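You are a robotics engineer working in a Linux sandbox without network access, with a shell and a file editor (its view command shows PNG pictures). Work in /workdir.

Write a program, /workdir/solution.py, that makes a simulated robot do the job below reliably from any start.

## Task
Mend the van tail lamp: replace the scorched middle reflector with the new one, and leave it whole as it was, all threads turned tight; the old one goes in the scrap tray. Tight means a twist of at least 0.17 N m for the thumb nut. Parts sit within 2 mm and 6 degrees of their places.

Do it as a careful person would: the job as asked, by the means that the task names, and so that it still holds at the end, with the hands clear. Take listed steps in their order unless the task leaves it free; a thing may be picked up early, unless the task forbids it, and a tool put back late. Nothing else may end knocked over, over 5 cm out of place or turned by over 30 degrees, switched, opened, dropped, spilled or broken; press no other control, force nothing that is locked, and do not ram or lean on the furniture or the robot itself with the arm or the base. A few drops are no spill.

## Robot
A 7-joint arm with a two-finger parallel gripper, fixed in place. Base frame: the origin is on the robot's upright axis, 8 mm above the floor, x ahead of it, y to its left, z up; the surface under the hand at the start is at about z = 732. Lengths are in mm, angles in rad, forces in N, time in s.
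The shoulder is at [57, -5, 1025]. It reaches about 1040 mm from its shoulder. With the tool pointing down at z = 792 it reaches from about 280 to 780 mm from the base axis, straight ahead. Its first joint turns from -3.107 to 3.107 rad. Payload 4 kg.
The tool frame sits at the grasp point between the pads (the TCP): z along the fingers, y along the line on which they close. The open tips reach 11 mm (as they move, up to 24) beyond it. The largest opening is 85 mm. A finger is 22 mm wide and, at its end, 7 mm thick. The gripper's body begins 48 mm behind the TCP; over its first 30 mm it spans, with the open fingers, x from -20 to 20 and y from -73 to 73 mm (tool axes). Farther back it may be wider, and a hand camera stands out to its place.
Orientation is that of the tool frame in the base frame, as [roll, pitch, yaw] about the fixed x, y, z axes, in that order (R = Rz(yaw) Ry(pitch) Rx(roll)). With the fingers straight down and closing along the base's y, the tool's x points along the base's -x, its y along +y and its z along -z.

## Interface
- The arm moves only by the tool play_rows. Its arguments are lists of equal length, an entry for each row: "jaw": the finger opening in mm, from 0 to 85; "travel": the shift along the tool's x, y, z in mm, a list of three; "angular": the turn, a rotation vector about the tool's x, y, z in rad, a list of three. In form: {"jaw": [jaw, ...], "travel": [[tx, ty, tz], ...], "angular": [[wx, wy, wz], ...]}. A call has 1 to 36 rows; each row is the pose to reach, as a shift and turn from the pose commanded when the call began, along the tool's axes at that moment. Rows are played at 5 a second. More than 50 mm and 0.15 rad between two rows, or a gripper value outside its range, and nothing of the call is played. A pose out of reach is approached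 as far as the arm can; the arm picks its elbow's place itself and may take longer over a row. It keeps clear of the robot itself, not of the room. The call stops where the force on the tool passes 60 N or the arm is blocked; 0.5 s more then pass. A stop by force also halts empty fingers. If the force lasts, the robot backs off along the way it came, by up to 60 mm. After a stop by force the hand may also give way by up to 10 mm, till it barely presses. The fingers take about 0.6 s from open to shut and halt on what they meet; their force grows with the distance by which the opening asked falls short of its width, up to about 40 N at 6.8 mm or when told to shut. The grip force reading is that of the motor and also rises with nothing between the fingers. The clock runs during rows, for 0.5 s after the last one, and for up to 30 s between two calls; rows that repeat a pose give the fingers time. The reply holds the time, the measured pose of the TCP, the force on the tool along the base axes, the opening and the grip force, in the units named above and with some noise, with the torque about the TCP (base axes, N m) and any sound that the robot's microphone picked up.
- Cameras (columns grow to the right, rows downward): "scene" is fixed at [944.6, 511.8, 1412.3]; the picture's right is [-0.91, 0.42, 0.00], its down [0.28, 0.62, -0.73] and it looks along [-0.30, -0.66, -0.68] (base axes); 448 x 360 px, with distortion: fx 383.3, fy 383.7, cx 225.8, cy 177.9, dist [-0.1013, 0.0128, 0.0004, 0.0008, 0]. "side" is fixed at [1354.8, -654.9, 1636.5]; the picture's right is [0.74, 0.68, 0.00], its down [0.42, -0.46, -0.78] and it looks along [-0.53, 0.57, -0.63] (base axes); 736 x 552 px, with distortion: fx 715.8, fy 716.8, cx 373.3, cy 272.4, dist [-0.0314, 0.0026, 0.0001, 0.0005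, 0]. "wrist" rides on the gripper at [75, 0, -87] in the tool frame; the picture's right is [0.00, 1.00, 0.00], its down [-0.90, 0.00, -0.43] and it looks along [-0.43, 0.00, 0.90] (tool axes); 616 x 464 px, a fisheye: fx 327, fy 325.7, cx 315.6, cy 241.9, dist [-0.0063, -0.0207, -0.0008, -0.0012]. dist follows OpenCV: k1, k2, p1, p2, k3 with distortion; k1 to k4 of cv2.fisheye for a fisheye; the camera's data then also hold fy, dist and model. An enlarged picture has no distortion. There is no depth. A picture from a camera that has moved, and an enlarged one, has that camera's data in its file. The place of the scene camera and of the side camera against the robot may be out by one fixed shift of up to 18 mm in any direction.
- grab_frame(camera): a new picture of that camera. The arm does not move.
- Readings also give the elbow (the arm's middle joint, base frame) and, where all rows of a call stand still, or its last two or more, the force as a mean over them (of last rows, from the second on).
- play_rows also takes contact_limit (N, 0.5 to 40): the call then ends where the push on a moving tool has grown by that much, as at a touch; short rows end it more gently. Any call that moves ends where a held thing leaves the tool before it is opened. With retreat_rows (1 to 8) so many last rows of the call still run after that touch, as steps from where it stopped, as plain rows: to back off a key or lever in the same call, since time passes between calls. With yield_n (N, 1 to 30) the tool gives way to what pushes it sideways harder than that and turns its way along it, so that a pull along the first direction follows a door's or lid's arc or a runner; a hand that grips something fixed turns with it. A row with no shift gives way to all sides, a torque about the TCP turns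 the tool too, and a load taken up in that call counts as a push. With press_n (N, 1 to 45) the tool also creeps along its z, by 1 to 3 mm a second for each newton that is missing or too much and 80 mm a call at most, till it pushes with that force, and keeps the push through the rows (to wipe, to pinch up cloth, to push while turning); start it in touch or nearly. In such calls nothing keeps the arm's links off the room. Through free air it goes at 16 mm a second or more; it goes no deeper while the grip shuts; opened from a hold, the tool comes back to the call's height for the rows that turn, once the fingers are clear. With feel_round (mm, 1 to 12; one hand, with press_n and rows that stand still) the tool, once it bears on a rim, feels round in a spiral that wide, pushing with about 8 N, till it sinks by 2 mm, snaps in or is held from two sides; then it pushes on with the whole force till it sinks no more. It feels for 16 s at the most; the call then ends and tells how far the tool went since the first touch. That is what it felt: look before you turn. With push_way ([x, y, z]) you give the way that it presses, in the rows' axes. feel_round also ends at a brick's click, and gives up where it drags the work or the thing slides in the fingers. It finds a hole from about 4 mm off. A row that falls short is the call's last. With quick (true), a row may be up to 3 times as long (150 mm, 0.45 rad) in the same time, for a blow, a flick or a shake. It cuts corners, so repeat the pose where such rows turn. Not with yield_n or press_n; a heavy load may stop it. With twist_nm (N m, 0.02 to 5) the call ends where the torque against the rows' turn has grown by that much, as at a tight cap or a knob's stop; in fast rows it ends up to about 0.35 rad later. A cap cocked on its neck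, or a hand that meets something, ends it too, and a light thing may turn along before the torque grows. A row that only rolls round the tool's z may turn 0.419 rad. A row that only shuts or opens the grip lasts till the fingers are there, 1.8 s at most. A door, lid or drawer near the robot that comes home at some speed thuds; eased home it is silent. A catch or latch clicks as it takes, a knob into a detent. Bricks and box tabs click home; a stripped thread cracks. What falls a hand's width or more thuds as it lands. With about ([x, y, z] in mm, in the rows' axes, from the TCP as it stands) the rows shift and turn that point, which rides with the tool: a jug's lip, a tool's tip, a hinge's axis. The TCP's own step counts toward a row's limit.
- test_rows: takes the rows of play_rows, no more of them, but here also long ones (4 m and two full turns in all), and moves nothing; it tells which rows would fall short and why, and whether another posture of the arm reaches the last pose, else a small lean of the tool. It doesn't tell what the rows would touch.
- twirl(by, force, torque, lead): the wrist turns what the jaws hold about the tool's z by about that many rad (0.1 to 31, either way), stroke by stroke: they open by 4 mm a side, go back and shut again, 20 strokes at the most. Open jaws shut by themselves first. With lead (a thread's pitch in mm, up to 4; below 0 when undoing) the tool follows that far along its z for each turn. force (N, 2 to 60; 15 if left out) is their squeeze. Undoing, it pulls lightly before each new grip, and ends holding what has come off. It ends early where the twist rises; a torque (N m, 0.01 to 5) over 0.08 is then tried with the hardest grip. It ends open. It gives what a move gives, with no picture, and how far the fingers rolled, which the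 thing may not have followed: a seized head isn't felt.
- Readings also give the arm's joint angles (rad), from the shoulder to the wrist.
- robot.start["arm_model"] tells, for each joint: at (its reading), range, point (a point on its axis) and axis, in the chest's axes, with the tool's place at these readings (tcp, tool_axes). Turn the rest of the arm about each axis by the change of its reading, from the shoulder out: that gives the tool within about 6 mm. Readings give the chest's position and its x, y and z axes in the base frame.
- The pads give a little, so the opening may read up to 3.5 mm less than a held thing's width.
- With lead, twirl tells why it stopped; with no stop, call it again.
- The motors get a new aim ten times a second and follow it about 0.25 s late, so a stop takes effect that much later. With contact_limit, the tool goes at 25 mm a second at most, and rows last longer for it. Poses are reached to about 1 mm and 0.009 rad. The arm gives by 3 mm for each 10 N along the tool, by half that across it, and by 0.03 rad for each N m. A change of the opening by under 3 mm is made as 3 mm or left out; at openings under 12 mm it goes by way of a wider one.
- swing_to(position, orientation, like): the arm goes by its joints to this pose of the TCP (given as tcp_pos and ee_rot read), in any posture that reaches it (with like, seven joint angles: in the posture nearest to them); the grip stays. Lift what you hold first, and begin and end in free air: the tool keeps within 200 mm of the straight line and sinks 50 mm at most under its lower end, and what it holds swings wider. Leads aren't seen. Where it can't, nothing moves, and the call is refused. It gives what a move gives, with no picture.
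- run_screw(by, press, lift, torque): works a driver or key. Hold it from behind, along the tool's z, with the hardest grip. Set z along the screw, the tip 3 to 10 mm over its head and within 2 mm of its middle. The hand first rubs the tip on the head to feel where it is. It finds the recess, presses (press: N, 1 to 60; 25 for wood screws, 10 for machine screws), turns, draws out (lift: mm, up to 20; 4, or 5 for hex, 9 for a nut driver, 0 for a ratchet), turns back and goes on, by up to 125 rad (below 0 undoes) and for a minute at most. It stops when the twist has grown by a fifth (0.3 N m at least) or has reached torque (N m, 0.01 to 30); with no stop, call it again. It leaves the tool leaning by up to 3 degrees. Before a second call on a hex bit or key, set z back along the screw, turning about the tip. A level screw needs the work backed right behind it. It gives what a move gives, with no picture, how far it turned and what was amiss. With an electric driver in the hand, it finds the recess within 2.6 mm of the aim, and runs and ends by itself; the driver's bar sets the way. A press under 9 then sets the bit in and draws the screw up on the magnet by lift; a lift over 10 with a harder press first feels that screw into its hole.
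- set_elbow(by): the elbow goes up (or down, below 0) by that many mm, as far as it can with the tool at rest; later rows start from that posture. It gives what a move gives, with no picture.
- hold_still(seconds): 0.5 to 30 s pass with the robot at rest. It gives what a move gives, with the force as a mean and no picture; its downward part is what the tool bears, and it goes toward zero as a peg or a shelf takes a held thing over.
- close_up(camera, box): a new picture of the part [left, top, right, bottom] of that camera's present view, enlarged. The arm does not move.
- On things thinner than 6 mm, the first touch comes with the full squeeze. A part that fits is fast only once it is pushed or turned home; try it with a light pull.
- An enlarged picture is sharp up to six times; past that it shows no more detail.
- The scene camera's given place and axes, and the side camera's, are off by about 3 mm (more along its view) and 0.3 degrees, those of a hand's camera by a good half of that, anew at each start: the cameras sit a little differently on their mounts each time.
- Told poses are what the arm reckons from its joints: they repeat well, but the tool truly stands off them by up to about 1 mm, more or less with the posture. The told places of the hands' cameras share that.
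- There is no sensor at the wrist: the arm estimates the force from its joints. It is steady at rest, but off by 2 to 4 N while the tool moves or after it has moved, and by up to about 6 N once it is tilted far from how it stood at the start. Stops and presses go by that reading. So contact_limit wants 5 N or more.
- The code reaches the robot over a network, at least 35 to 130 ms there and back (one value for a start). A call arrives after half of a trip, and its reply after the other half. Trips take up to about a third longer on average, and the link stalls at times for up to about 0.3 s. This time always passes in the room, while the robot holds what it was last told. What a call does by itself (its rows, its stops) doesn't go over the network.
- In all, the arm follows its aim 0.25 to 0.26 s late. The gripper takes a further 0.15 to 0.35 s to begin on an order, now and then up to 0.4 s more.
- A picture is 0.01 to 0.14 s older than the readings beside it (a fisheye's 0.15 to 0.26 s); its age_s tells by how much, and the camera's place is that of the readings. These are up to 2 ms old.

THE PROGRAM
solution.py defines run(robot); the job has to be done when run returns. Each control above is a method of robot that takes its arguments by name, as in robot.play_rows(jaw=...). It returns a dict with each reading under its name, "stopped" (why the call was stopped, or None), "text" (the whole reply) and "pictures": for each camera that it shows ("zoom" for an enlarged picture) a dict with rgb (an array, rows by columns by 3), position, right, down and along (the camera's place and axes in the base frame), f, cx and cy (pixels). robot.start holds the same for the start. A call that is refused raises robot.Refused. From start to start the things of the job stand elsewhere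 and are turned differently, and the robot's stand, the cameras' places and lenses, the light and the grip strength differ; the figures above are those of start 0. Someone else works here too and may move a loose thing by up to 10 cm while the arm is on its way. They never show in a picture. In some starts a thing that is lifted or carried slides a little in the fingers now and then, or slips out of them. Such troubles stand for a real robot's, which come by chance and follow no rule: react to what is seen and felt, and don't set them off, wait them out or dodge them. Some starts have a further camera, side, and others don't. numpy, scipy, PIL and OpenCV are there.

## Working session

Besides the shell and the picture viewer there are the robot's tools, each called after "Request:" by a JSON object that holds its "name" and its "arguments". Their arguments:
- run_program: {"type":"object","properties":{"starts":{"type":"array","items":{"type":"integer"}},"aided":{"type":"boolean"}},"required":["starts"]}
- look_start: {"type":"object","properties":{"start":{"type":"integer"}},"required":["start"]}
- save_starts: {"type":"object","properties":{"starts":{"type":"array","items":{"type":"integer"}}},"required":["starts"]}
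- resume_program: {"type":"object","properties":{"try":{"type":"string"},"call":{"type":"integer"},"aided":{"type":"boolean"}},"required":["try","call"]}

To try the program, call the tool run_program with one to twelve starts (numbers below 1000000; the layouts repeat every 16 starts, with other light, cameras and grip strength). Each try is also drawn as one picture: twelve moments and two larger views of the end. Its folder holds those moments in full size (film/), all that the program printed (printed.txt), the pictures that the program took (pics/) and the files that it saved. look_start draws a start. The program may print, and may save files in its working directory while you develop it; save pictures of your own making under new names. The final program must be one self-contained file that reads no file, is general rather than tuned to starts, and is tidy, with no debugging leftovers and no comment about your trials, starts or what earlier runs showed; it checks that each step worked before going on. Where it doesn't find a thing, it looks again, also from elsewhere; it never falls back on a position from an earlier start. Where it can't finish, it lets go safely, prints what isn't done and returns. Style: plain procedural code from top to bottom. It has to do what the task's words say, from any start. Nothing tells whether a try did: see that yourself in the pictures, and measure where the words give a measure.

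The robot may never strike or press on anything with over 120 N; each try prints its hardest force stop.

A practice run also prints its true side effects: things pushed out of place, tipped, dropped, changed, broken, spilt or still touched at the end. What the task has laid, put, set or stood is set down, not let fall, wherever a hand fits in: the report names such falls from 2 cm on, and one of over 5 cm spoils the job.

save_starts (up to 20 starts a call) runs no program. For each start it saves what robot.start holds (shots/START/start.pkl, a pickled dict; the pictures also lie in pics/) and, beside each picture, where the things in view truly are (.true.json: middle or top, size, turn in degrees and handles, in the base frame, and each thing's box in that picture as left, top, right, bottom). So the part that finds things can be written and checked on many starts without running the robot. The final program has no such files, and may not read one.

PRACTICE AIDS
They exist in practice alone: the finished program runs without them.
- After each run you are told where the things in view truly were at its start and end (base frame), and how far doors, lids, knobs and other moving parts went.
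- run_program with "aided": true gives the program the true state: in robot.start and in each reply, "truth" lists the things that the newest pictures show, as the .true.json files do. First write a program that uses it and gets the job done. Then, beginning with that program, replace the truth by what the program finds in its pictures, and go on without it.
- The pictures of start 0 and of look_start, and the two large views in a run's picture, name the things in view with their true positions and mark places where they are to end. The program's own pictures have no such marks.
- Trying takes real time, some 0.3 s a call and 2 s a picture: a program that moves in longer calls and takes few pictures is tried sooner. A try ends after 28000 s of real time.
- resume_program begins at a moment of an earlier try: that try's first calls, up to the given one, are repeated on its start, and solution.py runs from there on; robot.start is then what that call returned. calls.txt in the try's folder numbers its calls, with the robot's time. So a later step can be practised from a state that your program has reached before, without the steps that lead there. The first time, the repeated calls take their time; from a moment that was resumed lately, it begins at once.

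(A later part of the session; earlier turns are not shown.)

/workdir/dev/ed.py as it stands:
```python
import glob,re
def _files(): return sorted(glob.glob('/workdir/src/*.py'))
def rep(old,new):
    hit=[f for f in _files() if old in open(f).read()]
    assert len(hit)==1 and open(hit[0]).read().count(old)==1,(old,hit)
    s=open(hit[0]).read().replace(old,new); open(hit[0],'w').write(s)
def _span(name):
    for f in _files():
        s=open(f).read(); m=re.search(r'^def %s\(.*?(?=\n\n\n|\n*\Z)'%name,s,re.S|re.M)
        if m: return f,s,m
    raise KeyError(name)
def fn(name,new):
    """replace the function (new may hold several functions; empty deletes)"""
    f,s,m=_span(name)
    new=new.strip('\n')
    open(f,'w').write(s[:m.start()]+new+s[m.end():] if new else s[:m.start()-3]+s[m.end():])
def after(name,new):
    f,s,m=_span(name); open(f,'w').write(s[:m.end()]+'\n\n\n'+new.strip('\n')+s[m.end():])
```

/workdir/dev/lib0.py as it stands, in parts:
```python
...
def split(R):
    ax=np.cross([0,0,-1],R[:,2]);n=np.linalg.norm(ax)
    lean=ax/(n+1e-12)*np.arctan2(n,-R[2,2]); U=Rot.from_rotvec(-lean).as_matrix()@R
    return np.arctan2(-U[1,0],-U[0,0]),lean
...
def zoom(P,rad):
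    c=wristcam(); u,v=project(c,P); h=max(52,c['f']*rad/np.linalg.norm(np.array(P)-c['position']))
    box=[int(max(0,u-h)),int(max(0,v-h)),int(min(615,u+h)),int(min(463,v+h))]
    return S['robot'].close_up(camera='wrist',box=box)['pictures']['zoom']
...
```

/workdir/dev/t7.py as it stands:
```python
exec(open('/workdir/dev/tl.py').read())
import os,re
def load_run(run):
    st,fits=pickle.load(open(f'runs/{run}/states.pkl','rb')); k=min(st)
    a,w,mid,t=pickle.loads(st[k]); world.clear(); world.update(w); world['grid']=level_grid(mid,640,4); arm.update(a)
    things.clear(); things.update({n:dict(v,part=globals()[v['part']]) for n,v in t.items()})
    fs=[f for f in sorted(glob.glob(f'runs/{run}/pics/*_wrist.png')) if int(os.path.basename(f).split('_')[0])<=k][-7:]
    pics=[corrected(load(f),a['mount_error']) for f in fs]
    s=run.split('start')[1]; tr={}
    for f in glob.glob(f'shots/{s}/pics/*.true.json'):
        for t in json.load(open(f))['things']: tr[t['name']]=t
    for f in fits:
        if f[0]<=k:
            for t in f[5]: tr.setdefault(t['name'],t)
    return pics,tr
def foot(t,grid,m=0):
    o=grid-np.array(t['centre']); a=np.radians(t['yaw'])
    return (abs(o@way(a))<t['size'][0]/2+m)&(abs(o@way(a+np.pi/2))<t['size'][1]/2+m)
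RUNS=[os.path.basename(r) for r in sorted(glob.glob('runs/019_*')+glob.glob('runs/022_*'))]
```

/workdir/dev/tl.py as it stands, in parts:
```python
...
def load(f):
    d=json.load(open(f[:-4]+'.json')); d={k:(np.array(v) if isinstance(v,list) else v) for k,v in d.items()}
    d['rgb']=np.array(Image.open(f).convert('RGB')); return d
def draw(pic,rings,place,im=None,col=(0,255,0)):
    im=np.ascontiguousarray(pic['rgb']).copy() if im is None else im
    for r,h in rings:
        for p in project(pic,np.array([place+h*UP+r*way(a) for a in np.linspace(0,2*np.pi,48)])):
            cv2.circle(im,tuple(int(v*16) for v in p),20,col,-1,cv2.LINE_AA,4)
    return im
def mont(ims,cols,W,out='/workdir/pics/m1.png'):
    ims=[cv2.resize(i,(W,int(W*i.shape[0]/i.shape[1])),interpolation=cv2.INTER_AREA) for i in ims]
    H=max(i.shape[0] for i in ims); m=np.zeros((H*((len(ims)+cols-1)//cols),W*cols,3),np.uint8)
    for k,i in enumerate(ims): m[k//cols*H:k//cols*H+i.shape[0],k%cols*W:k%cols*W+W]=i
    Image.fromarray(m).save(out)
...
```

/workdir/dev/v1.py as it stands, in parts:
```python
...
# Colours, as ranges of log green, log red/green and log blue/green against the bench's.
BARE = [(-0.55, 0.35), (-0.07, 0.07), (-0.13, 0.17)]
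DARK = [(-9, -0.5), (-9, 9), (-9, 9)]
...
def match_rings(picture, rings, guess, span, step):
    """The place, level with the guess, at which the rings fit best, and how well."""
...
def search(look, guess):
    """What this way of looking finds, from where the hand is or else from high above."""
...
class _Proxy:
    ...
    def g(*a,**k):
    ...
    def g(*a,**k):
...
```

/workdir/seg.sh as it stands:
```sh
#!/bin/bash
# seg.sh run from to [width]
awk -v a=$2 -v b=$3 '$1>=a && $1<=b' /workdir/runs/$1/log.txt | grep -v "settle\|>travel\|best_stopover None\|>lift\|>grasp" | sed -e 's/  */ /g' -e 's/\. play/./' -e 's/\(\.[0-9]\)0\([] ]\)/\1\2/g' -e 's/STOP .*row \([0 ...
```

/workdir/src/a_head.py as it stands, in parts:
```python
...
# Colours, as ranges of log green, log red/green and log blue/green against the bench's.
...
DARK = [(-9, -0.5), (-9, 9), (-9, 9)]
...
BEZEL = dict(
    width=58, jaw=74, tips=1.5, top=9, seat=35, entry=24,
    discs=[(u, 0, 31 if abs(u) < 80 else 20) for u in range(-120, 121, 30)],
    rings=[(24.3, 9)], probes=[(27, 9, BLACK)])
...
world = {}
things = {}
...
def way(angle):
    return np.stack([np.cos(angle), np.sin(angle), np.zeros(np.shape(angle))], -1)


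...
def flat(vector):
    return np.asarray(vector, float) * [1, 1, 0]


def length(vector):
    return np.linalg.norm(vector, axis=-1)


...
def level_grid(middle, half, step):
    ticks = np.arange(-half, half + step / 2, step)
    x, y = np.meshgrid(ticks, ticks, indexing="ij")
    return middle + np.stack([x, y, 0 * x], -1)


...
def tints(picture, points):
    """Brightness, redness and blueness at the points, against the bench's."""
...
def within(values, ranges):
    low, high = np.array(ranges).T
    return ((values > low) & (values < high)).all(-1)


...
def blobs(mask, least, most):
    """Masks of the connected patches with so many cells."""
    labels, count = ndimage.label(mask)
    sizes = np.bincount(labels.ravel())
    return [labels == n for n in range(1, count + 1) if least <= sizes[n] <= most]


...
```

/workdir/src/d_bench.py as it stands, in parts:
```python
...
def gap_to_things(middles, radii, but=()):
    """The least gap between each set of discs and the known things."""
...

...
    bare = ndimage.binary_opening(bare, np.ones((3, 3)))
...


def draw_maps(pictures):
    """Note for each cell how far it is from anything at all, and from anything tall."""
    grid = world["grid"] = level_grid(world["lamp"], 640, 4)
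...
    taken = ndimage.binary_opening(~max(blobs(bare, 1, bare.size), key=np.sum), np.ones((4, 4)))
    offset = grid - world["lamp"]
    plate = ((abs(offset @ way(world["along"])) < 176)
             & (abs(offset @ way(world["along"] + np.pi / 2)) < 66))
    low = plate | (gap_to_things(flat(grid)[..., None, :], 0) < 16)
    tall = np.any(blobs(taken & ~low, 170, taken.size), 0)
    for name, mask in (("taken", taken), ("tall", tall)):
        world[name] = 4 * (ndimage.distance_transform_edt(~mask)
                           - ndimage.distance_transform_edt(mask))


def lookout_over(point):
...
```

View /workdir/pics/m1.png

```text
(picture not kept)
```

```bash
cd /workdir && cat > /tmp/e.py <<'E'
exec(open('/workdir/dev/ed.py').read())
rep("BARE = [(-0.55, 0.35), (-0.07, 0.07), (-0.13, 0.17)]","BARE = [(-0.55, 0.35), (-0.05, 0.06), (-0.11, 0.11)]")
fn('draw_maps','''
def bare_cells(picture, grid):
    """The cells of the grid in which the picture shows wide stretches of bare bench."""
    bare = within(ndimage.uniform_filter(tints(picture, grid), (2, 2, 1)), BARE)
    bare = ndimage.binary_opening(bare, np.ones((3, 3)))
    return np.any([bare & False, *blobs(bare, 1200, bare.size)], 0)


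def draw_maps(pictures):
    """Note for each cell how far it is from anything at all, and from anything tall."""
    grid = world["grid"] = level_grid(world["lamp"], 640, 4)
    bare = np.any([bare_cells(picture, grid) for picture in pictures], 0)
    taken = ndimage.binary_opening(~max(blobs(bare, 1, bare.size), key=np.sum), np.ones((4, 4)))
    offset = grid - world["lamp"]
    plate = ((abs(offset @ way(world["along"])) < 176)
             & (abs(offset @ way(world["along"] + np.pi / 2)) < 66))
    low = plate | (gap_to_things(flat(grid)[..., None, :], 0) < 16)
    tall = np.any(blobs(taken & ~low, 170, taken.size), 0)
    for name, mask in (("taken", taken), ("tall", tall)):
        world[name] = 4 * (ndimage.distance_transform_edt(~mask)
                           - ndimage.distance_transform_edt(mask))
''')
E
python3 /tmp/e.py; cat > dev/t8.py <<'E'
exec(open('/workdir/dev/t7.py').read())
ims=[]
for run in (sys.argv[1:] or RUNS):
    pics,tr=load_run(run)
    for n in list(things):
        if n not in('tray','holder','housing'): del things[n]
    draw_maps(pics); g=world['grid']
    im=np.zeros(g.shape,np.uint8)+255; im[world['taken']<0]=150; im[world['tall']<0]=60
    f=foot(tr['leaflet'],g); im[f^ndimage.binary_erosion(f)]=(255,0,0); ims.append(im)
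    print(run,'leaflet cells bare',(world['tall'][foot(tr['leaflet'],g,-6)]>0).sum())
mont(ims,5,321)
E
python3 dev/t8.py
```

```text
019_start0 leaflet cells bare 0
019_start14 leaflet cells bare 0
022_start1 leaflet cells bare 0
022_start10 leaflet cells bare 0
022_start11 leaflet cells bare 0
022_start12 leaflet cells bare 0
022_start13 leaflet cells bare 0
022_start2 leaflet cells bare 0
022_start3 leaflet cells bare 0
022_start4 leaflet cells bare 0
022_start5 leaflet cells bare 0
022_start6 leaflet cells bare 0
022_start7 leaflet cells bare 0
022_start9 leaflet cells bare 0
```

View /workdir/pics/m1.png

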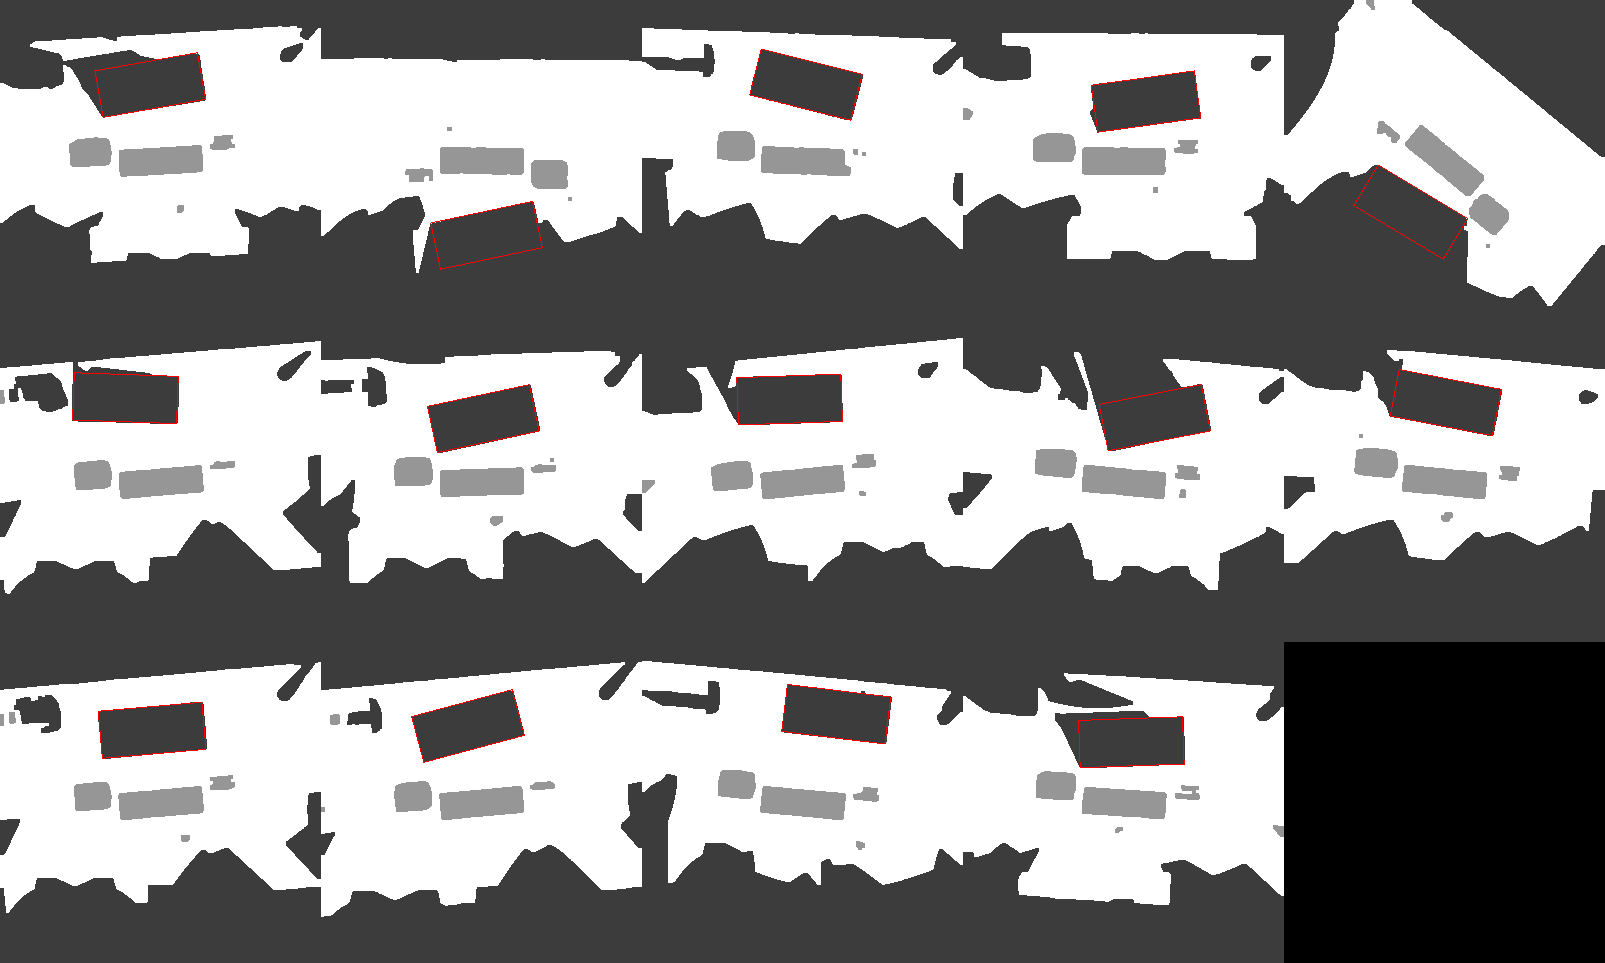

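```bash
cd /workdir && cat > dev/slides.py <<'E'
import sys,re,glob
import numpy as np
# for each carry: truth z of the moving part minus tcp z
for f in sorted(sum([glob.glob(f'/workdir/runs/{a}/log.txt') for a in sys.argv[1:]],[])):
    tcp=None; cur=None; out=[]; name=''
    for l in open(f):
        m=re.search(r'>persist (\w+) (.*?)( \(|$)',l)
        if m: name=m.group(1)[:4]+':'+m.group(2).split()[-1]
        m=re.search(r'\. play \d+ .*?\(([-\d. ]+)\) e.* w ([\d.]+) g ([-\d.]+)',l)
        if m:
            tcp=np.array(m.group(1).split(),float); g=float(m.group(3)); w=float(m.group(2))
            if cur is not None and g<10: out.append((name,cur)); cur=None
        if '>lift' in l: cur=[]
        m=re.search(r'TRUTH (.*?) \(([-\d. ]+)\) yaw (\S+) tilt (\S+)',l)
        if m and cur is not None:
            p=np.array(m.group(2).split(),float)
            if np.linalg.norm((p-tcp)[:2])<12 and p[2]>66 and name.split(':')[1] in m.group(1).split()[-1]: cur.append((int(l.split()[0]),round(p[2]-tcp[2],1),m.group(4)))
    print(f.split('/')[-2],[(n,c[0][0],[x[1] for x in c]) for n,c in out if c and max(x[1] for x in c)-min(x[1] for x in c)>1.6], len(out))
E
python3 dev/slides.py '019_*' '022_*'; cat runs/022_start9/printed.txt | head; grep -n ">persist" runs/022_start9/log.txt | tail -4
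```

```text
The bezel has to be taken again: it slipped out of the fingers.
The bezel has to be taken again: it doesn't go into its place.
672: 390   640 >persist put_on lens
720: 413   669 >persist put_on bezel
901: 506   777 >persist put_nut_on first nut (689.6 -200.1 0.0)
999: 576   955 >persist put_nut_on second nut (706.7 43.3 0.0)Traceback (most recent call last):
  File "/workdir/dev/slides.py", line 17, in <module>
    if np.linalg.norm((p-tcp)[:2])<12 and p[2]>66 and name.split(':')[1] in m.group(1).split()[-1]: cur.append((int(l.split()[0]),round(p[2]-tcp[2],1),m.group(4)))
                       ~^~~~
TypeError: unsupported operand type(s) for -: 'float' and 'NoneType'
```

```bash
cd /workdir && ./seg.sh 022_start9 413 452 175
```

```text
 413 669 =match_rings [(697.8 -77.9 32.0) 0.46] err reflector [-0.2 1.1]
 413 669 <is_at True
 413 669 >persist put_on bezel
 413 669 >locate bezel
 413 669 =best_stopover [(634.1 -270.4 108.0) 2.29] 
 414 671 . 7 (633.9 -270.0 107.1) e (-0.2 0.4 -0.9) h2.290/0.002 F [-1.5 0.6 -3.2] Mz -0.14 w 62.1 g 0.0 j7 -0.54 
 415 673 . 6 (490.6 -381.7 108.0) e (0.5 0.7 0.0) h2.290/0.005 F [-0.9 -0.6 -0.1] Mz -0.09 w 73.9 g 0.1 j7 -0.28 
 416 674 . 3 (490.6 -381.9 107.6) e (0.5 0.5 -0.4) h2.289/0.004 F [-1.09 -0.63 -0.16] Mz -0.09 w 73.9 g 0.2 j7 -0.28 
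 417 674 =match_rings [(526.4 -430.2 0.0) 0.29] err lamp bezel [ 36.4 -47.2]
 418 674 =match_rings [(452.1 -338.1 0.0) 0.35] err lamp bezel [-37.9 44.9]
 418 674 <locate (489.3 -384.1 0.0)h2.25
 419 676 . 2 (489.1 -383.4 45.7) e (-0.2 0.7 -0.6) h2.255/0.002 F [-1.1 -1.5 0.2] Mz -0.05 w 73.9 g 0.0 j7 -0.33 
 420 676 . 1 (489.3 -384.6 47.2) e (-0.1 0.2 0.4) h2.255/0.001 F [-1.5 -1.6 0.1] Mz -0.07 w 73.9 g 0.0 j7 -0.33 
 421 677 . 1 (489.5 -384.5 46.0) e (0.1 -0.1 -0.0) h2.255/0.002 F [-1.6 -1.0 -1.4] Mz -0.01 w 73.9 g 0.0 j7 -0.33 
 422 678 . 1 (489.0 -383.7 46.0) e (-0.2 0.5 -0.3) h2.255/0.002 F [-2.1 -1.5 -1.4] Mz 0.0 w 73.9 g 0.0 j7 -0.33 
 423 679 . 1 (489.1 -384.2 46.3) e (-0.3 0.4 -0.2) h2.255/0.002 F [-1.0 -0.6 -0.5] Mz 0.04 w 73.9 g 0.0 j7 -0.33 
 424 680 . 6 conta=8 (489.3 -384.0 20.0) e (-0.1 0.6 -0.5) h2.255/0.003 F [-0.6 -0.3 0.1] Mz 0.12 w 73.9 g 0.1 j7 -0.34 
 425 682 . 1 (489.2 -384.1 20.6) e (-0.2 0.5 0.1) h2.255/0.001 F [-0.72 -0.45 0.25] Mz 0.12 w 57.9 g 45.8 j7 -0.34 
 426 685 . 9 conta=9 (489.6 -384.1 56.2) e (0.2 0.5 -0.3) h2.255/0.001 F [-1.5 -0.5 -2.5] Mz -0.19 w 57.9 g 45.8 j7 -0.33 
 426 685 TRUTH lamp bezel (489.0 -384.0 40.1) yaw 130.0 tilt 0
 427 686 . 3 (489.7 -384.3 108.7) e (0.3 0.3 0.7) h2.255/0.001 F [-1.0 -1.3 -3.1] Mz -0.14 w 57.6 g 46.1 j7 -0.3 
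 427 686 TRUTH lamp bezel (489.0 -384.0 92.1) yaw 130.0 tilt 0
 427 686 =best_stopover [(593.8 -431.5 108.0) 1.5] 
 428 688 . 6 (594.7 -430.8 107.9) e (0.9 0.7 -0.1) h1.503/0.004 F [-1.1 -1.2 -1.3] Mz -0.1 w 57.6 g 45.9 j7 -0.98 
 428 688 TRUTH lamp bezel (594.0 -431.0 92.1) yaw 87.0 tilt 0
 429 691 . 12 (698.0 -78.3 107.8) e (-0.1 0.1 -0.2) h1.501/0.004 F [-1.9 -1.7 -2.7] Mz 0.02 w 57.6 g 44.1 j7 -1.54 
 429 691 TRUTH lamp bezel (698.0 -78.0 86.1) yaw 86.0 tilt 0
 429 691 >lower BEZEL (698.1 -78.4 35.0) h1.501/0.000
 430 693 . 6 conta=8 (698.5 -77.6 87.6) e (0.4 0.8 5.3) h1.503/0.001 F [-1.6 -1.1 -1.4] Mz 0.03 w 57.6 g 44.2 j7 -1.54 STOP6 the force on the tool changed by as much as was as
 430 693 TRUTH lamp bezel (699.0 -76.0 66.1) yaw 86.0 tilt 0
 431 694 . 2 conta=8 (698.8 -78.0 87.6) e (0.7 1.4 5.3) h1.503/0.004 F [-2.6 1.0 5.2] Mz -0.05 w 57.6 g 43.2 j7 -1.54 
 432 695 . 3 (697.6 -78.5 87.2) e (-0.5 0.9 -0.4) h1.503/0.002 F [-1.8 -0.4 -1.9] Mz -0.08 w 57.6 g 43.6 j7 -1.54 
 433 696 . 2 conta=8 (699.1 -77.5 83.9) e (0.9 -0.1 1.6) h1.503/0.003 F [-1.6 0.7 2.3] Mz -0.02 w 57.6 g 43.7 j7 -1.54 
 433 696 TRUTH lamp bezel (699.0 -76.0 62.1) yaw 86.0 tilt 0
 434 697 . 1 (698.7 -77.4 83.9) e (1.3 -0.2 2.9) h1.503/0.004 F [-1.0 0.6 3.4] Mz -0.09 w 57.6 g 44.1 j7 -1.54 
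 435 698 . 1 (698.6 -77.3 83.9) e (1.6 -0.1 4.2) h1.503/0.006 F [-1.0 0.2 4.6] Mz -0.05 w 57.6 g 43.6 j7 -1.54 
 436 698 . 1 (698.7 -77.4 83.8) e (2.0 -0.2 5.4) h1.503/0.003 F [-1.5 0.8 6.3] Mz -0.05 w 57.6 g 43.9 j7 -1.54 
 437 699 . 1 (698.6 -77.4 83.8) e (2.3 -0.2 6.6) h1.503/0.003 F [-1.0 1.1 6.9] Mz -0.05 w 57.6 g 43.8 j7 -1.54 
 438 700 . 17 conta=6.0 (698.4 -77.5 83.8) e (2.1 -0.3 39.6) h1.503/0.003 F [-1.5 0.6 -0.3] Mz -0.01 w 57.6 g 43.7 j7 -1.54 STOP4 the force on the tool changed by as much as w
 439 701 . 1 conta=8 (699.2 -78.4 83.6) e (2.1 -0.1 1.3) h1.503/0.015 F [-3.1 1.6 3.2] Mz -0.05 w 57.6 g 43.9 j7 -1.54 
 440 702 . 1 (699.2 -78.6 83.6) e (3.7 -0.4 2.4) h1.504/0.004 F [-1.5 0.9 2.0] Mz -0.07 w 57.6 g 43.3 j7 -1.54 
 441 703 . 1 (698.1 -78.2 83.7) e (4.3 -0.2 3.5) h1.502/0.003 F [-0.7 1.2 3.8] Mz -0.12 w 57.6 g 43.8 j7 -1.54 
 442 704 . 1 (697.8 -78.3 83.6) e (4.8 -0.3 4.5) h1.502/0.004 F [0.6 1.0 4.6] Mz -0.11 w 57.6 g 43.8 j7 -1.54 
 443 704 . 1 (697.0 -78.4 83.7) e (4.5 -0.4 5.7) h1.504/0.003 F [-0.4 1.3 6.5] Mz -0.02 w 57.6 g 43.3 j7 -1.54 
 444 706 . 17 conta=6.0 (696.4 -78.6 83.5) e (3.9 -0.6 38.5) h1.502/0.004 F [-0.4 0.0 -1.0] Mz -0.04 w 57.6 g 43.5 j7 -1.54 STOP4 the force on the tool changed by as much as w
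 444 706 TRUTH lamp bezel (696.0 -77.0 62.1) yaw 86.0 tilt 0
 445 707 . 2 conta=8 (699.6 -78.7 83.6) e (0.5 -0.3 1.3) h1.503/0.007 F [-5.9 0.1 2.6] Mz -0.21 w 57.6 g 42.6 j7 -1.54 
 446 708 . 1 (699.7 -78.8 83.6) e (1.0 -0.6 2.4) h1.503/0.006 F [-6.0 -1.4 5.3] Mz 0.01 w 57.6 g 42.7 j7 -1.54 
 447 708 . 1 (700.2 -78.8 83.3) e (1.9 -0.9 3.1) h1.507/0.003 F [-5.6 -0.6 4.8] Mz 0.02 w 57.6 g 43.3 j7 -1.53 
 448 709 . 1 (700.1 -78.8 83.3) e (2.7 -1.2 3.9) h1.505/0.006 F [-5.4 -1.6 5.6] Mz 0.24 w 57.6 g 43.6 j7 -1.53 
 449 710 . 1 (701.9 -77.8 88.4) e (5.3 -0.5 9.8) h1.498/0.004 F [-4.3 -0.8 6.3] Mz -0.04 w 0.0 g 35.3 j7 -1.54 STOP1 the held thing left the tool; the commanded pose is 
 449 710 TRUTH lamp bezel (698.0 -79.0 39.1) yaw 86.0 tilt 0
 449 710 !lower Lost('it slipped out of the fingers')
 450 712 . 1 (701.8 -77.6 88.1) e (-0.1 0.2 -0.3) h1.498/0.005 F [-2.19 -1.0 -1.25] Mz 0.01 w 74.2 g 0.0 j7 -1.54 
 451 713 . 3 (700.6 -77.8 111.9) e (-1.3 -0.0 -6.5) h1.498/0.004 F [-1.8 -0.4 -1.4] Mz -0.22 w 74.2 g 0.0 j7 -1.53 
 451 713 >locate bezel
 452 714 . 3 (697.8 -78.1 104.8) e (-0.3 0.3 -3.2) h1.498/0.005 F [-2.3 -0.32 -1.97] Mz 0.04 w 74.2 g 0.0 j7 -1.53 
```

```bash
cd /workdir && sed -i 's/\\. play \\d+ \.\*?\\((\[-\\d\. \]+)\\) e/\\. play .*?\\(([-\\d. ]+)\\) e/' dev/slides.py && sed -i 's/if m and cur is not None:/if m and cur is not None and tcp is not None:/' dev/slides.py && grep -n "play" dev/slides.py; sed -n 100,101p runs/022_start9/log.txt; python3 dev/slides.py '022_*'
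```

```text
9:        m=re.search(r'\. play .*?\(([-\d. ]+)\) e.* w ([\d.]+) g ([-\d.]+)',l)
  71   164  . play 1 (706.7 43.6 75.4) e (0.0 -0.0 0.0) h-0.671/0.001 F [-1.40 -0.19 -0.41] Mz -0.04 w 33.30 g 0.00 j7 1.95  
  72   169  . play 16 (706.6 44.3 76.2) e (-0.1 0.7 0.8) h0.808/0.002 F [-0.80 0.10 -1.40] Mz -0.01 w 33.30 g 0.20 j7 -2.02  
022_start1 [] 14
022_start10 [] 13
022_start11 [] 14
022_start12 [] 15
022_start13 [] 15
022_start2 [] 15
022_start3 [] 16
022_start4 [] 15
022_start5 [] 15
022_start6 [] 15
022_start7 [('take:bulb', 256, [np.float64(-26.2), np.float64(-28.3)])] 15
022_start9 [('put_:reflector', 289, [np.float64(-25.9), np.float64(-20.5)]), ('put_:bezel', 427, [np.float64(-16.6), np.float64(-15.8), np.float64(-21.7), np.float64(-21.5)])] 17
```

```bash
cd /workdir && ./seg.sh 022_start7 250 268 160; echo; ./seg.sh 022_start9 287 318 160 | grep -v "match\|e (" ; grep -h "left the tool" runs/022*/log.txt | wc -l
```

```text
 250 473 . 1 (708.5 -155.8 93.2) e (0.1 -0.2 -0.4) h2.910/0.003 F [0.2 -0.1 0.8] Mz 0.13 w 26.4 g 0.1 j7 -0.12 
 251 474 . 6 conta=8 (709.2 -156.4 67.3) e (0.8 -0.8 -0.3) h2.908/0.003 F [1.2 0.7 -0.4] Mz 0.04 w 26.4 g 0.2 j7 -0.13 
 252 475 . 1 (708.6 -155.4 67.5) e (0.8 -0.4 -0.3) h2.910/0.003 F [1.3 0.4 -0.7] Mz 0.03 w 26.4 g 0.1 j7 -0.13 
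 253 476 . 1 (708.6 -155.5 67.4) e (1.0 -0.3 -0.5) h2.910/0.003 F [1.3 0.4 -0.6] Mz 0.03 w 26.4 g 0.2 j7 -0.13 
 254 477 . 1 (708.0 -155.6 68.2) e (0.4 -0.4 0.3) h2.910/0.003 F [1.1 0.25 -0.78] Mz -0.08 w 16.8 g 44.9 j7 -0.13 
 255 479 . 6 conta=9 (707.8 -155.5 89.6) e (0.2 -0.3 -0.3) h2.910/0.003 F [0.5 -0.8 -0.6] Mz -0.04 w 16.8 g 44.7 j7 -0.12 
 255 479 TRUTH bulb (708.0 -155.0 63.2) yaw 86.0 tilt 2
 256 480 . 1 (707.8 -155.5 107.4) e (0.2 -0.3 -0.6) h2.910/0.003 F [0.8 0.3 -1.0] Mz 0.03 w 16.8 g 45.0 j7 -0.12 
 256 480 TRUTH bulb (708.0 -155.0 81.2) yaw 86.0 tilt 2
 257 482 . 8 (670.5 73.9 107.5) e (0.8 -0.8 -0.5) h-3.025/0.002 F [0.3 -0.6 0.7] Mz 0.01 w 16.8 g 44.7 j7 -0.2 
 257 482 TRUTH bulb (670.0 74.0 79.2) yaw 106.0 tilt 0
 257 482 >lower BULB (669.7 74.7 7.0) h-3.020/0.000
 258 485 . 10 conta=8 (670.2 74.5 61.6) e (0.5 -0.2 -0.5) h-3.023/0.003 F [0.9 0.0 -0.7] Mz 0.15 w 16.8 g 45.2 j7 -0.21 
 258 485 TRUTH bulb (670.0 74.0 33.2) yaw 106.0 tilt 0
 259 486 . 1 (670.2 74.5 62.1) e (0.8 -0.3 -0.4) h-3.023/0.002 F [1.0 0.0 -0.6] Mz 0.15 w 16.8 g 45.2 j7 -0.21 
 260 486 . 1 (670.3 74.5 62.1) e (1.2 -0.5 -0.4) h-3.023/0.002 F [1.0 0.0 -0.7] Mz 0.16 w 16.8 g 44.7 j7 -0.21 
 261 487 . 1 (669.3 74.5 62.8) e (0.7 -0.6 0.3) h-3.023/0.002 F [0.9 -0.4 -0.4] Mz 0.01 w 16.8 g 44.8 j7 -0.21 
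 262 488 . 1 (669.4 74.5 61.6) e (0.4 -0.7 -0.3) h-3.023/0.002 F [0.6 0.2 -0.7] Mz 0.07 w 16.8 g 44.7 j7 -0.21 
 263 490 . 10 conta=6.0 (669.5 74.6 50.8) e (0.5 -0.6 7.9) h-3.023/0.003 F [0.6 -1.1 1.2] Mz 0.09 w 16.8 g 45.5 j7 -0.21 STOP9 the force on the tool changed by 
 263 490 TRUTH bulb (669.0 75.0 22.2) yaw 106.0 tilt 0
 264 492 . 1 (669.5 74.6 50.8) e (0.5 -0.6 -0.0) h-3.023/0.003 F [0.73 -1.07 0.87] Mz 0.1 w 26.4 g 0.1 j7 -0.21 
 265 493 . 3 (669.8 74.9 80.8) e (0.8 -0.3 -0.0) h-3.023/0.002 F [0.3 0.2 -1.2] Mz -0.15 w 26.4 g 0.1 j7 -0.2 
 265 493 >is_at bulb (669.7 74.7 7.0) 4
 266 494 . 3 (670.0 73.8 92.3) e (0.3 -0.9 -0.7) h-3.016/0.002 F [1.17 0.7 -1.33] Mz -0.06 w 54.4 g 0.1 j7 -0.19 
 267 494 =match_rings [(671.3 74.7 7.0) 0.5] err bulb [ 1.3 -0.3]
 267 494 <is_at True
 267 494 >persist scrap old reflector
 267 494 >find_tray
 268 495 . 1 (670.2 74.2 108.2) e (0.5 -0.5 0.2) h-3.014/0.002 F [0.8 0.0 -1.2] Mz -0.07 w 54.4 g 0.1 j7 -0.18 

 288 520 TRUTH reflector (797.0 -99.0 36.1) yaw 72.0 tilt 0
 289 522 TRUTH reflector (797.0 -99.0 82.1) yaw 72.0 tilt 0
 290 524 TRUTH reflector (610.0 -183.0 87.1) yaw 71.0 tilt 0
 290 524 >lower REFLECTOR (610.1 -182.4 0.0) h3.008/0.140
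 291 527 TRUTH reflector (609.0 -182.0 30.1) yaw 71.0 tilt 0
 296 533 TRUTH reflector (609.0 -183.0 10.1) yaw 71.0 tilt 0
 299 536 >locate new reflector
 313 549 TRUTH reflector (609.0 -183.0 36.1) yaw 71.0 tilt 0
 314 550 TRUTH reflector (609.0 -183.0 84.1) yaw 71.0 tilt 0
 315 553 TRUTH reflector (698.0 -79.0 84.1) yaw -15.0 tilt 0
 315 553 >lower REFLECTOR (698.1 -78.4 22.0) h1.501/0.000
 316 556 TRUTH reflector (699.0 -79.0 48.1) yaw -15.0 tilt 0
1
```

```bash
cd /workdir && ls runs/022_start9/pics | grep png | tr '\n' ' '; cat > /tmp/a.py <<'E'
exec(open('/workdir/dev/tl.py').read())
import os
ims=[]
for run in ['022_start9','022_start10','022_start3']:
    st,fits=pickle.load(open(f'runs/{run}/states.pkl','rb'))
    zs=sorted(glob.glob(f'runs/{run}/pics/*zoom.png'),key=lambda f:int(os.path.basename(f).split('_')[0]))
    fs=[f for f in fits if f[2]==BEZEL['rings']][:2]
    for n,cam,rings,guess,r,tr,T in fs:
        best=min(zs,key=lambda z:abs(json.load(open(z[:-4]+'.json'))['f']-cam['f'])+length(np.array(json.load(open(z[:-4]+'.json'))['along'])-cam['along'])*100+length(np.array(json.load(open(z[:-4]+'.json'))['position'])-cam['position']))
        p=dict(cam,rgb=load(best)['rgb']); ims.append(draw(p,rings,r[0])); print(best,r)
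mont(ims,3,540)
E
python3 /tmp/a.py
```

```text
000_scene.png 000_side.png 000_wrist.png 001_wrist.png 006_wrist.png 008_zoom.png 015_zoom.png 018_zoom.png 020_zoom.png 023_zoom.png 026_zoom.png 031_wrist.png 033_wrist.png 036_wrist.png 038_wrist.png 041_wrist.png 043_wrist.png 046_wrist.png 051_wrist.png 109_wrist.png 168_wrist.png 199_wrist.png 202_zoom.png 223_wrist.png 226_zoom.png 246_zoom.png 250_zoom.png 270_zoom.png 283_zoom.png 288_wrist.png 292_zoom.png 310_zoom.png 314_zoom.png 317_wrist.png 321_zoom.png 344_zoom.png 369_zoom.png 373_zoom.png 377_zoom.png 419_zoom.png 436_zoom.png 439_zoom.png 460_zoom.png 464_zoom.png 465_zoom.png 501_zoom.png 502_zoom.png 539_zoom.png 540_zoom.png 560_zoom.png 633_zoom.png runs/022_start9/pics/464_zoom.png (array([ 526.42, -430.15,  730.89]), np.float32(0.28640527))
runs/022_start9/pics/465_zoom.png (array([ 452.11, -338.13,  730.89]), np.float32(0.35428047))
runs/022_start10/pics/488_zoom.png (array([ 554.81, -390.62,  742.39]), np.float32(0.31060773))
runs/022_start10/pics/489_zoom.png (array([ 555.31, -272.23,  742.39]), np.float32(0.3476835))
runs/022_start3/pics/477_zoom.png (array([ 473.1 , -338.37,  739.19]), np.float32(0.25423083))
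runs/022_start3/pics/478_zoom.png (array([ 521.59, -226.21,  739.19]), np.float32(0.322935))
```

View /workdir/pics/m1.png

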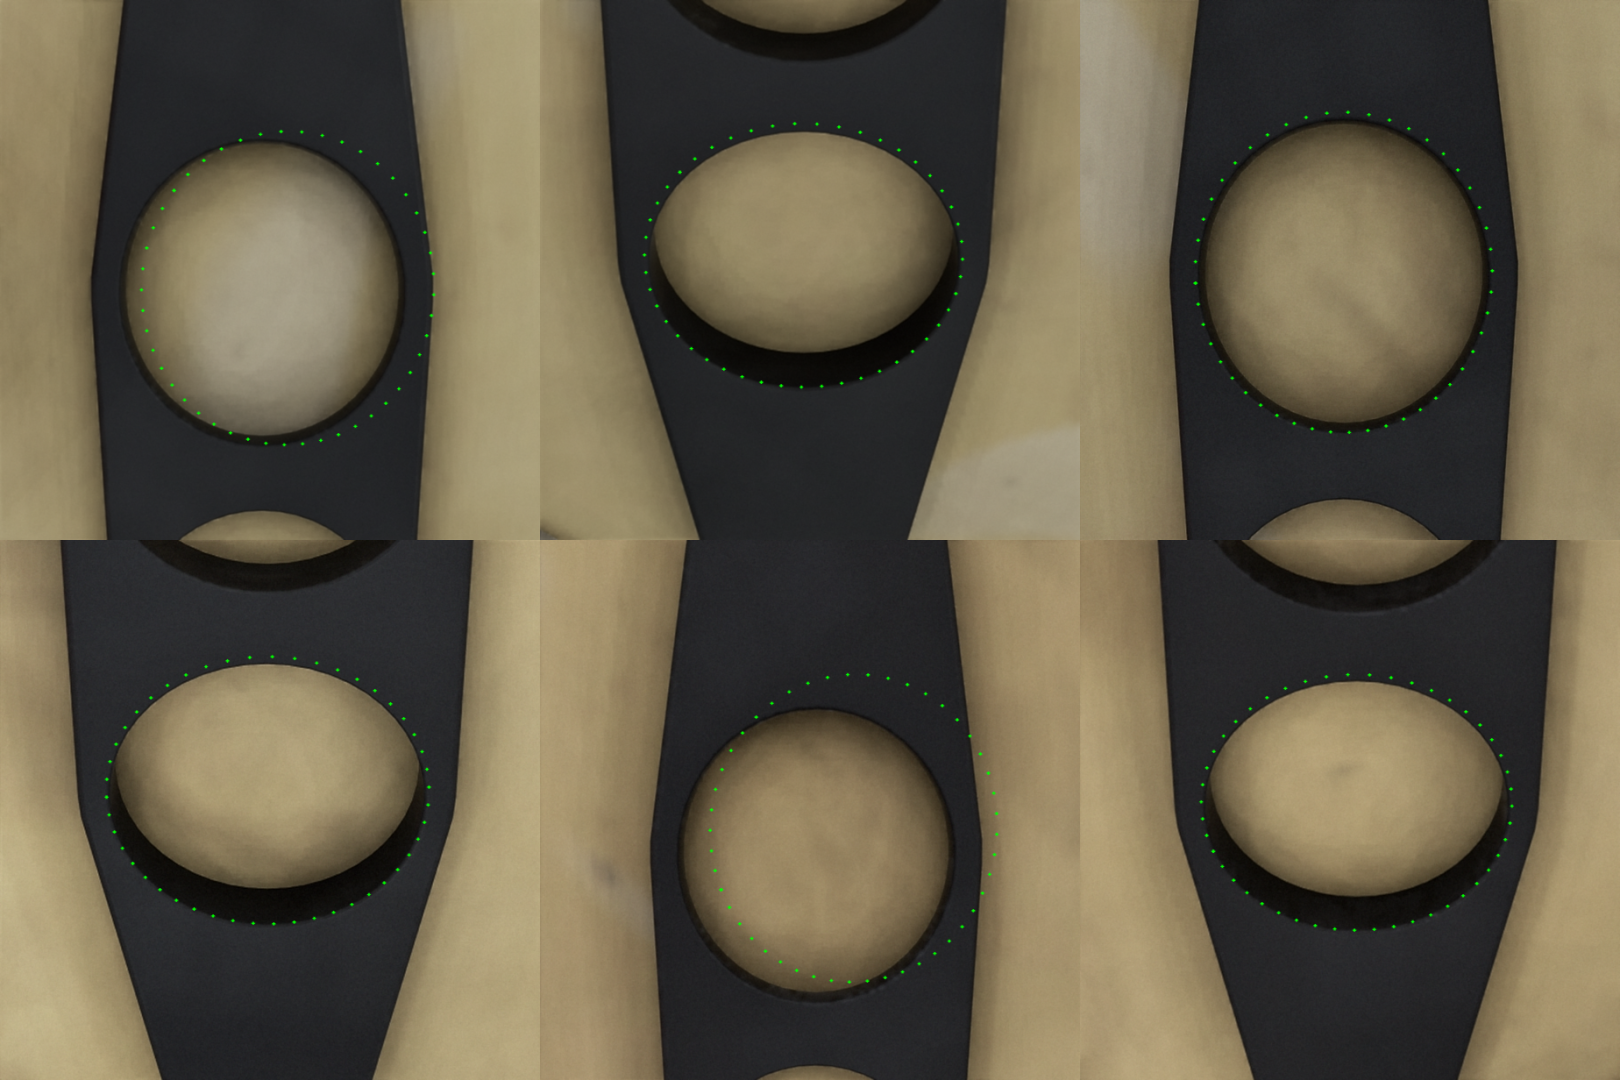

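```bash
cd /workdir && cat >> dev/t7.py <<'E'
def fit_pics(run,test):
    """pictures and results of the logged ring fits"""
    st,fits=pickle.load(open(f'runs/{run}/states.pkl','rb'))
    zs={z:json.load(open(z[:-4]+'.json')) for z in glob.glob(f'runs/{run}/pics/*zoom.png')}
    for n,cam,rings,guess,r,tr,T in fits:
        if not test(rings): continue
        best=min(zs,key=lambda z:abs(zs[z]['f']-cam['f'])+length(np.array(zs[z]['along'])-cam['along'])*100+abs(length(np.array(zs[z]['position'])-cam['position'])))
        yield n,dict(cam,rgb=load(best)['rgb']),guess,r,tr,T
E
cat > /tmp/a.py <<'E'
exec(open('/workdir/dev/t7.py').read())
for run in RUNS[2:]:
    L=list(fit_pics(run,lambda r:r==[(24.3,9)]))[:2]; out=[]
    for R in (23.2,23.4,23.5,23.6,23.8):
        rings=[(R,9),(R,0)]; ps=[]
        for n,p,guess,r,tr,T in L:
            q,_=match_rings(p,rings,r[0],8,0.4); ps.append(match_rings(p,rings,q,1,0.2))
        out.append('%.2f/%.2f d%.2f'%(ps[0][1],ps[1][1],length(ps[0][0]-ps[1][0])))
        if R==23.5: e=(ps[0][0]+ps[1][0])/2-[t for t in tr if t['name']=='lamp bezel'][0]['centre']; old=(ps[0][0]+ps[1][0]-L[0][3][0]-L[1][3][0])/2
    print(run,out,e[:2],old[:2])
E
python3 /tmp/a.py
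```

```text
022_start1 ['0.45/0.35 d118.45', '0.46/0.35 d118.56', '0.50/0.38 d118.41', '0.56/0.45 d118.29', '0.65/0.53 d118.44'] [ 1.13 -0.1 ] [0.26 0.97]
022_start10 ['0.44/0.32 d119.66', '0.44/0.33 d118.96', '0.44/0.35 d118.67', '0.47/0.41 d118.48', '0.61/0.52 d118.70'] [-1.12  0.48] [-0.17  0.91]
022_start11 ['0.45/0.36 d119.04', '0.44/0.36 d119.03', '0.43/0.35 d119.02', '0.46/0.37 d118.98', '0.55/0.51 d118.93'] [0.33 0.35] [0.67 0.81]
022_start12 ['0.47/0.38 d118.07', '0.43/0.39 d118.12', '0.45/0.43 d118.13', '0.52/0.49 d118.07', '0.61/0.56 d118.15'] [-0.11 -0.75] [-0.05 -0.88]
022_start13 ['0.40/0.30 d118.35', '0.40/0.32 d119.38', '0.41/0.36 d118.31', '0.46/0.46 d118.31', '0.53/0.49 d118.51'] [-0.73  0.33] [-0.42  0.71]
022_start2 ['0.45/0.33 d118.81', '0.42/0.34 d118.77', '0.42/0.36 d118.88', '0.48/0.40 d118.70', '0.57/0.52 d118.78'] [0.26 0.24] [-0.22  0.87]
022_start3 ['0.44/0.30 d118.63', '0.40/0.30 d118.68', '0.43/0.31 d118.72', '0.50/0.34 d118.62', '0.57/0.48 d118.60'] [0.39 1.24] [4.04 1.54]
022_start4 ['0.46/0.38 d118.75', '0.45/0.37 d118.79', '0.47/0.39 d118.68', '0.51/0.43 d118.52', '0.60/0.56 d118.51'] [-0.46 -0.42] [-0.12 -0.96]
022_start5 ['0.43/0.34 d118.32', '0.42/0.34 d118.26', '0.45/0.39 d118.30', '0.50/0.48 d118.21', '0.56/0.52 d118.40'] [ 0.46 -0.  ] [-0.36  0.85]
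022_start6 ['0.45/0.36 d119.12', '0.41/0.36 d119.10', '0.40/0.36 d119.13', '0.44/0.38 d119.02', '0.55/0.50 d118.90'] [-0.38 -0.66] [ 0.05 -0.95]
022_start7 ['0.42/0.33 d118.89', '0.44/0.35 d119.25', '0.46/0.35 d119.00', '0.50/0.38 d118.86', '0.61/0.51 d118.83'] [-0.74  0.81] [-0.04  0.96]
022_start9 ['0.43/0.36 d118.50', '0.44/0.36 d118.36', '0.47/0.39 d118.26', '0.50/0.47 d118.21', '0.58/0.52 d118.43'] [0.14 1.06] [0.88 2.2 ]
```

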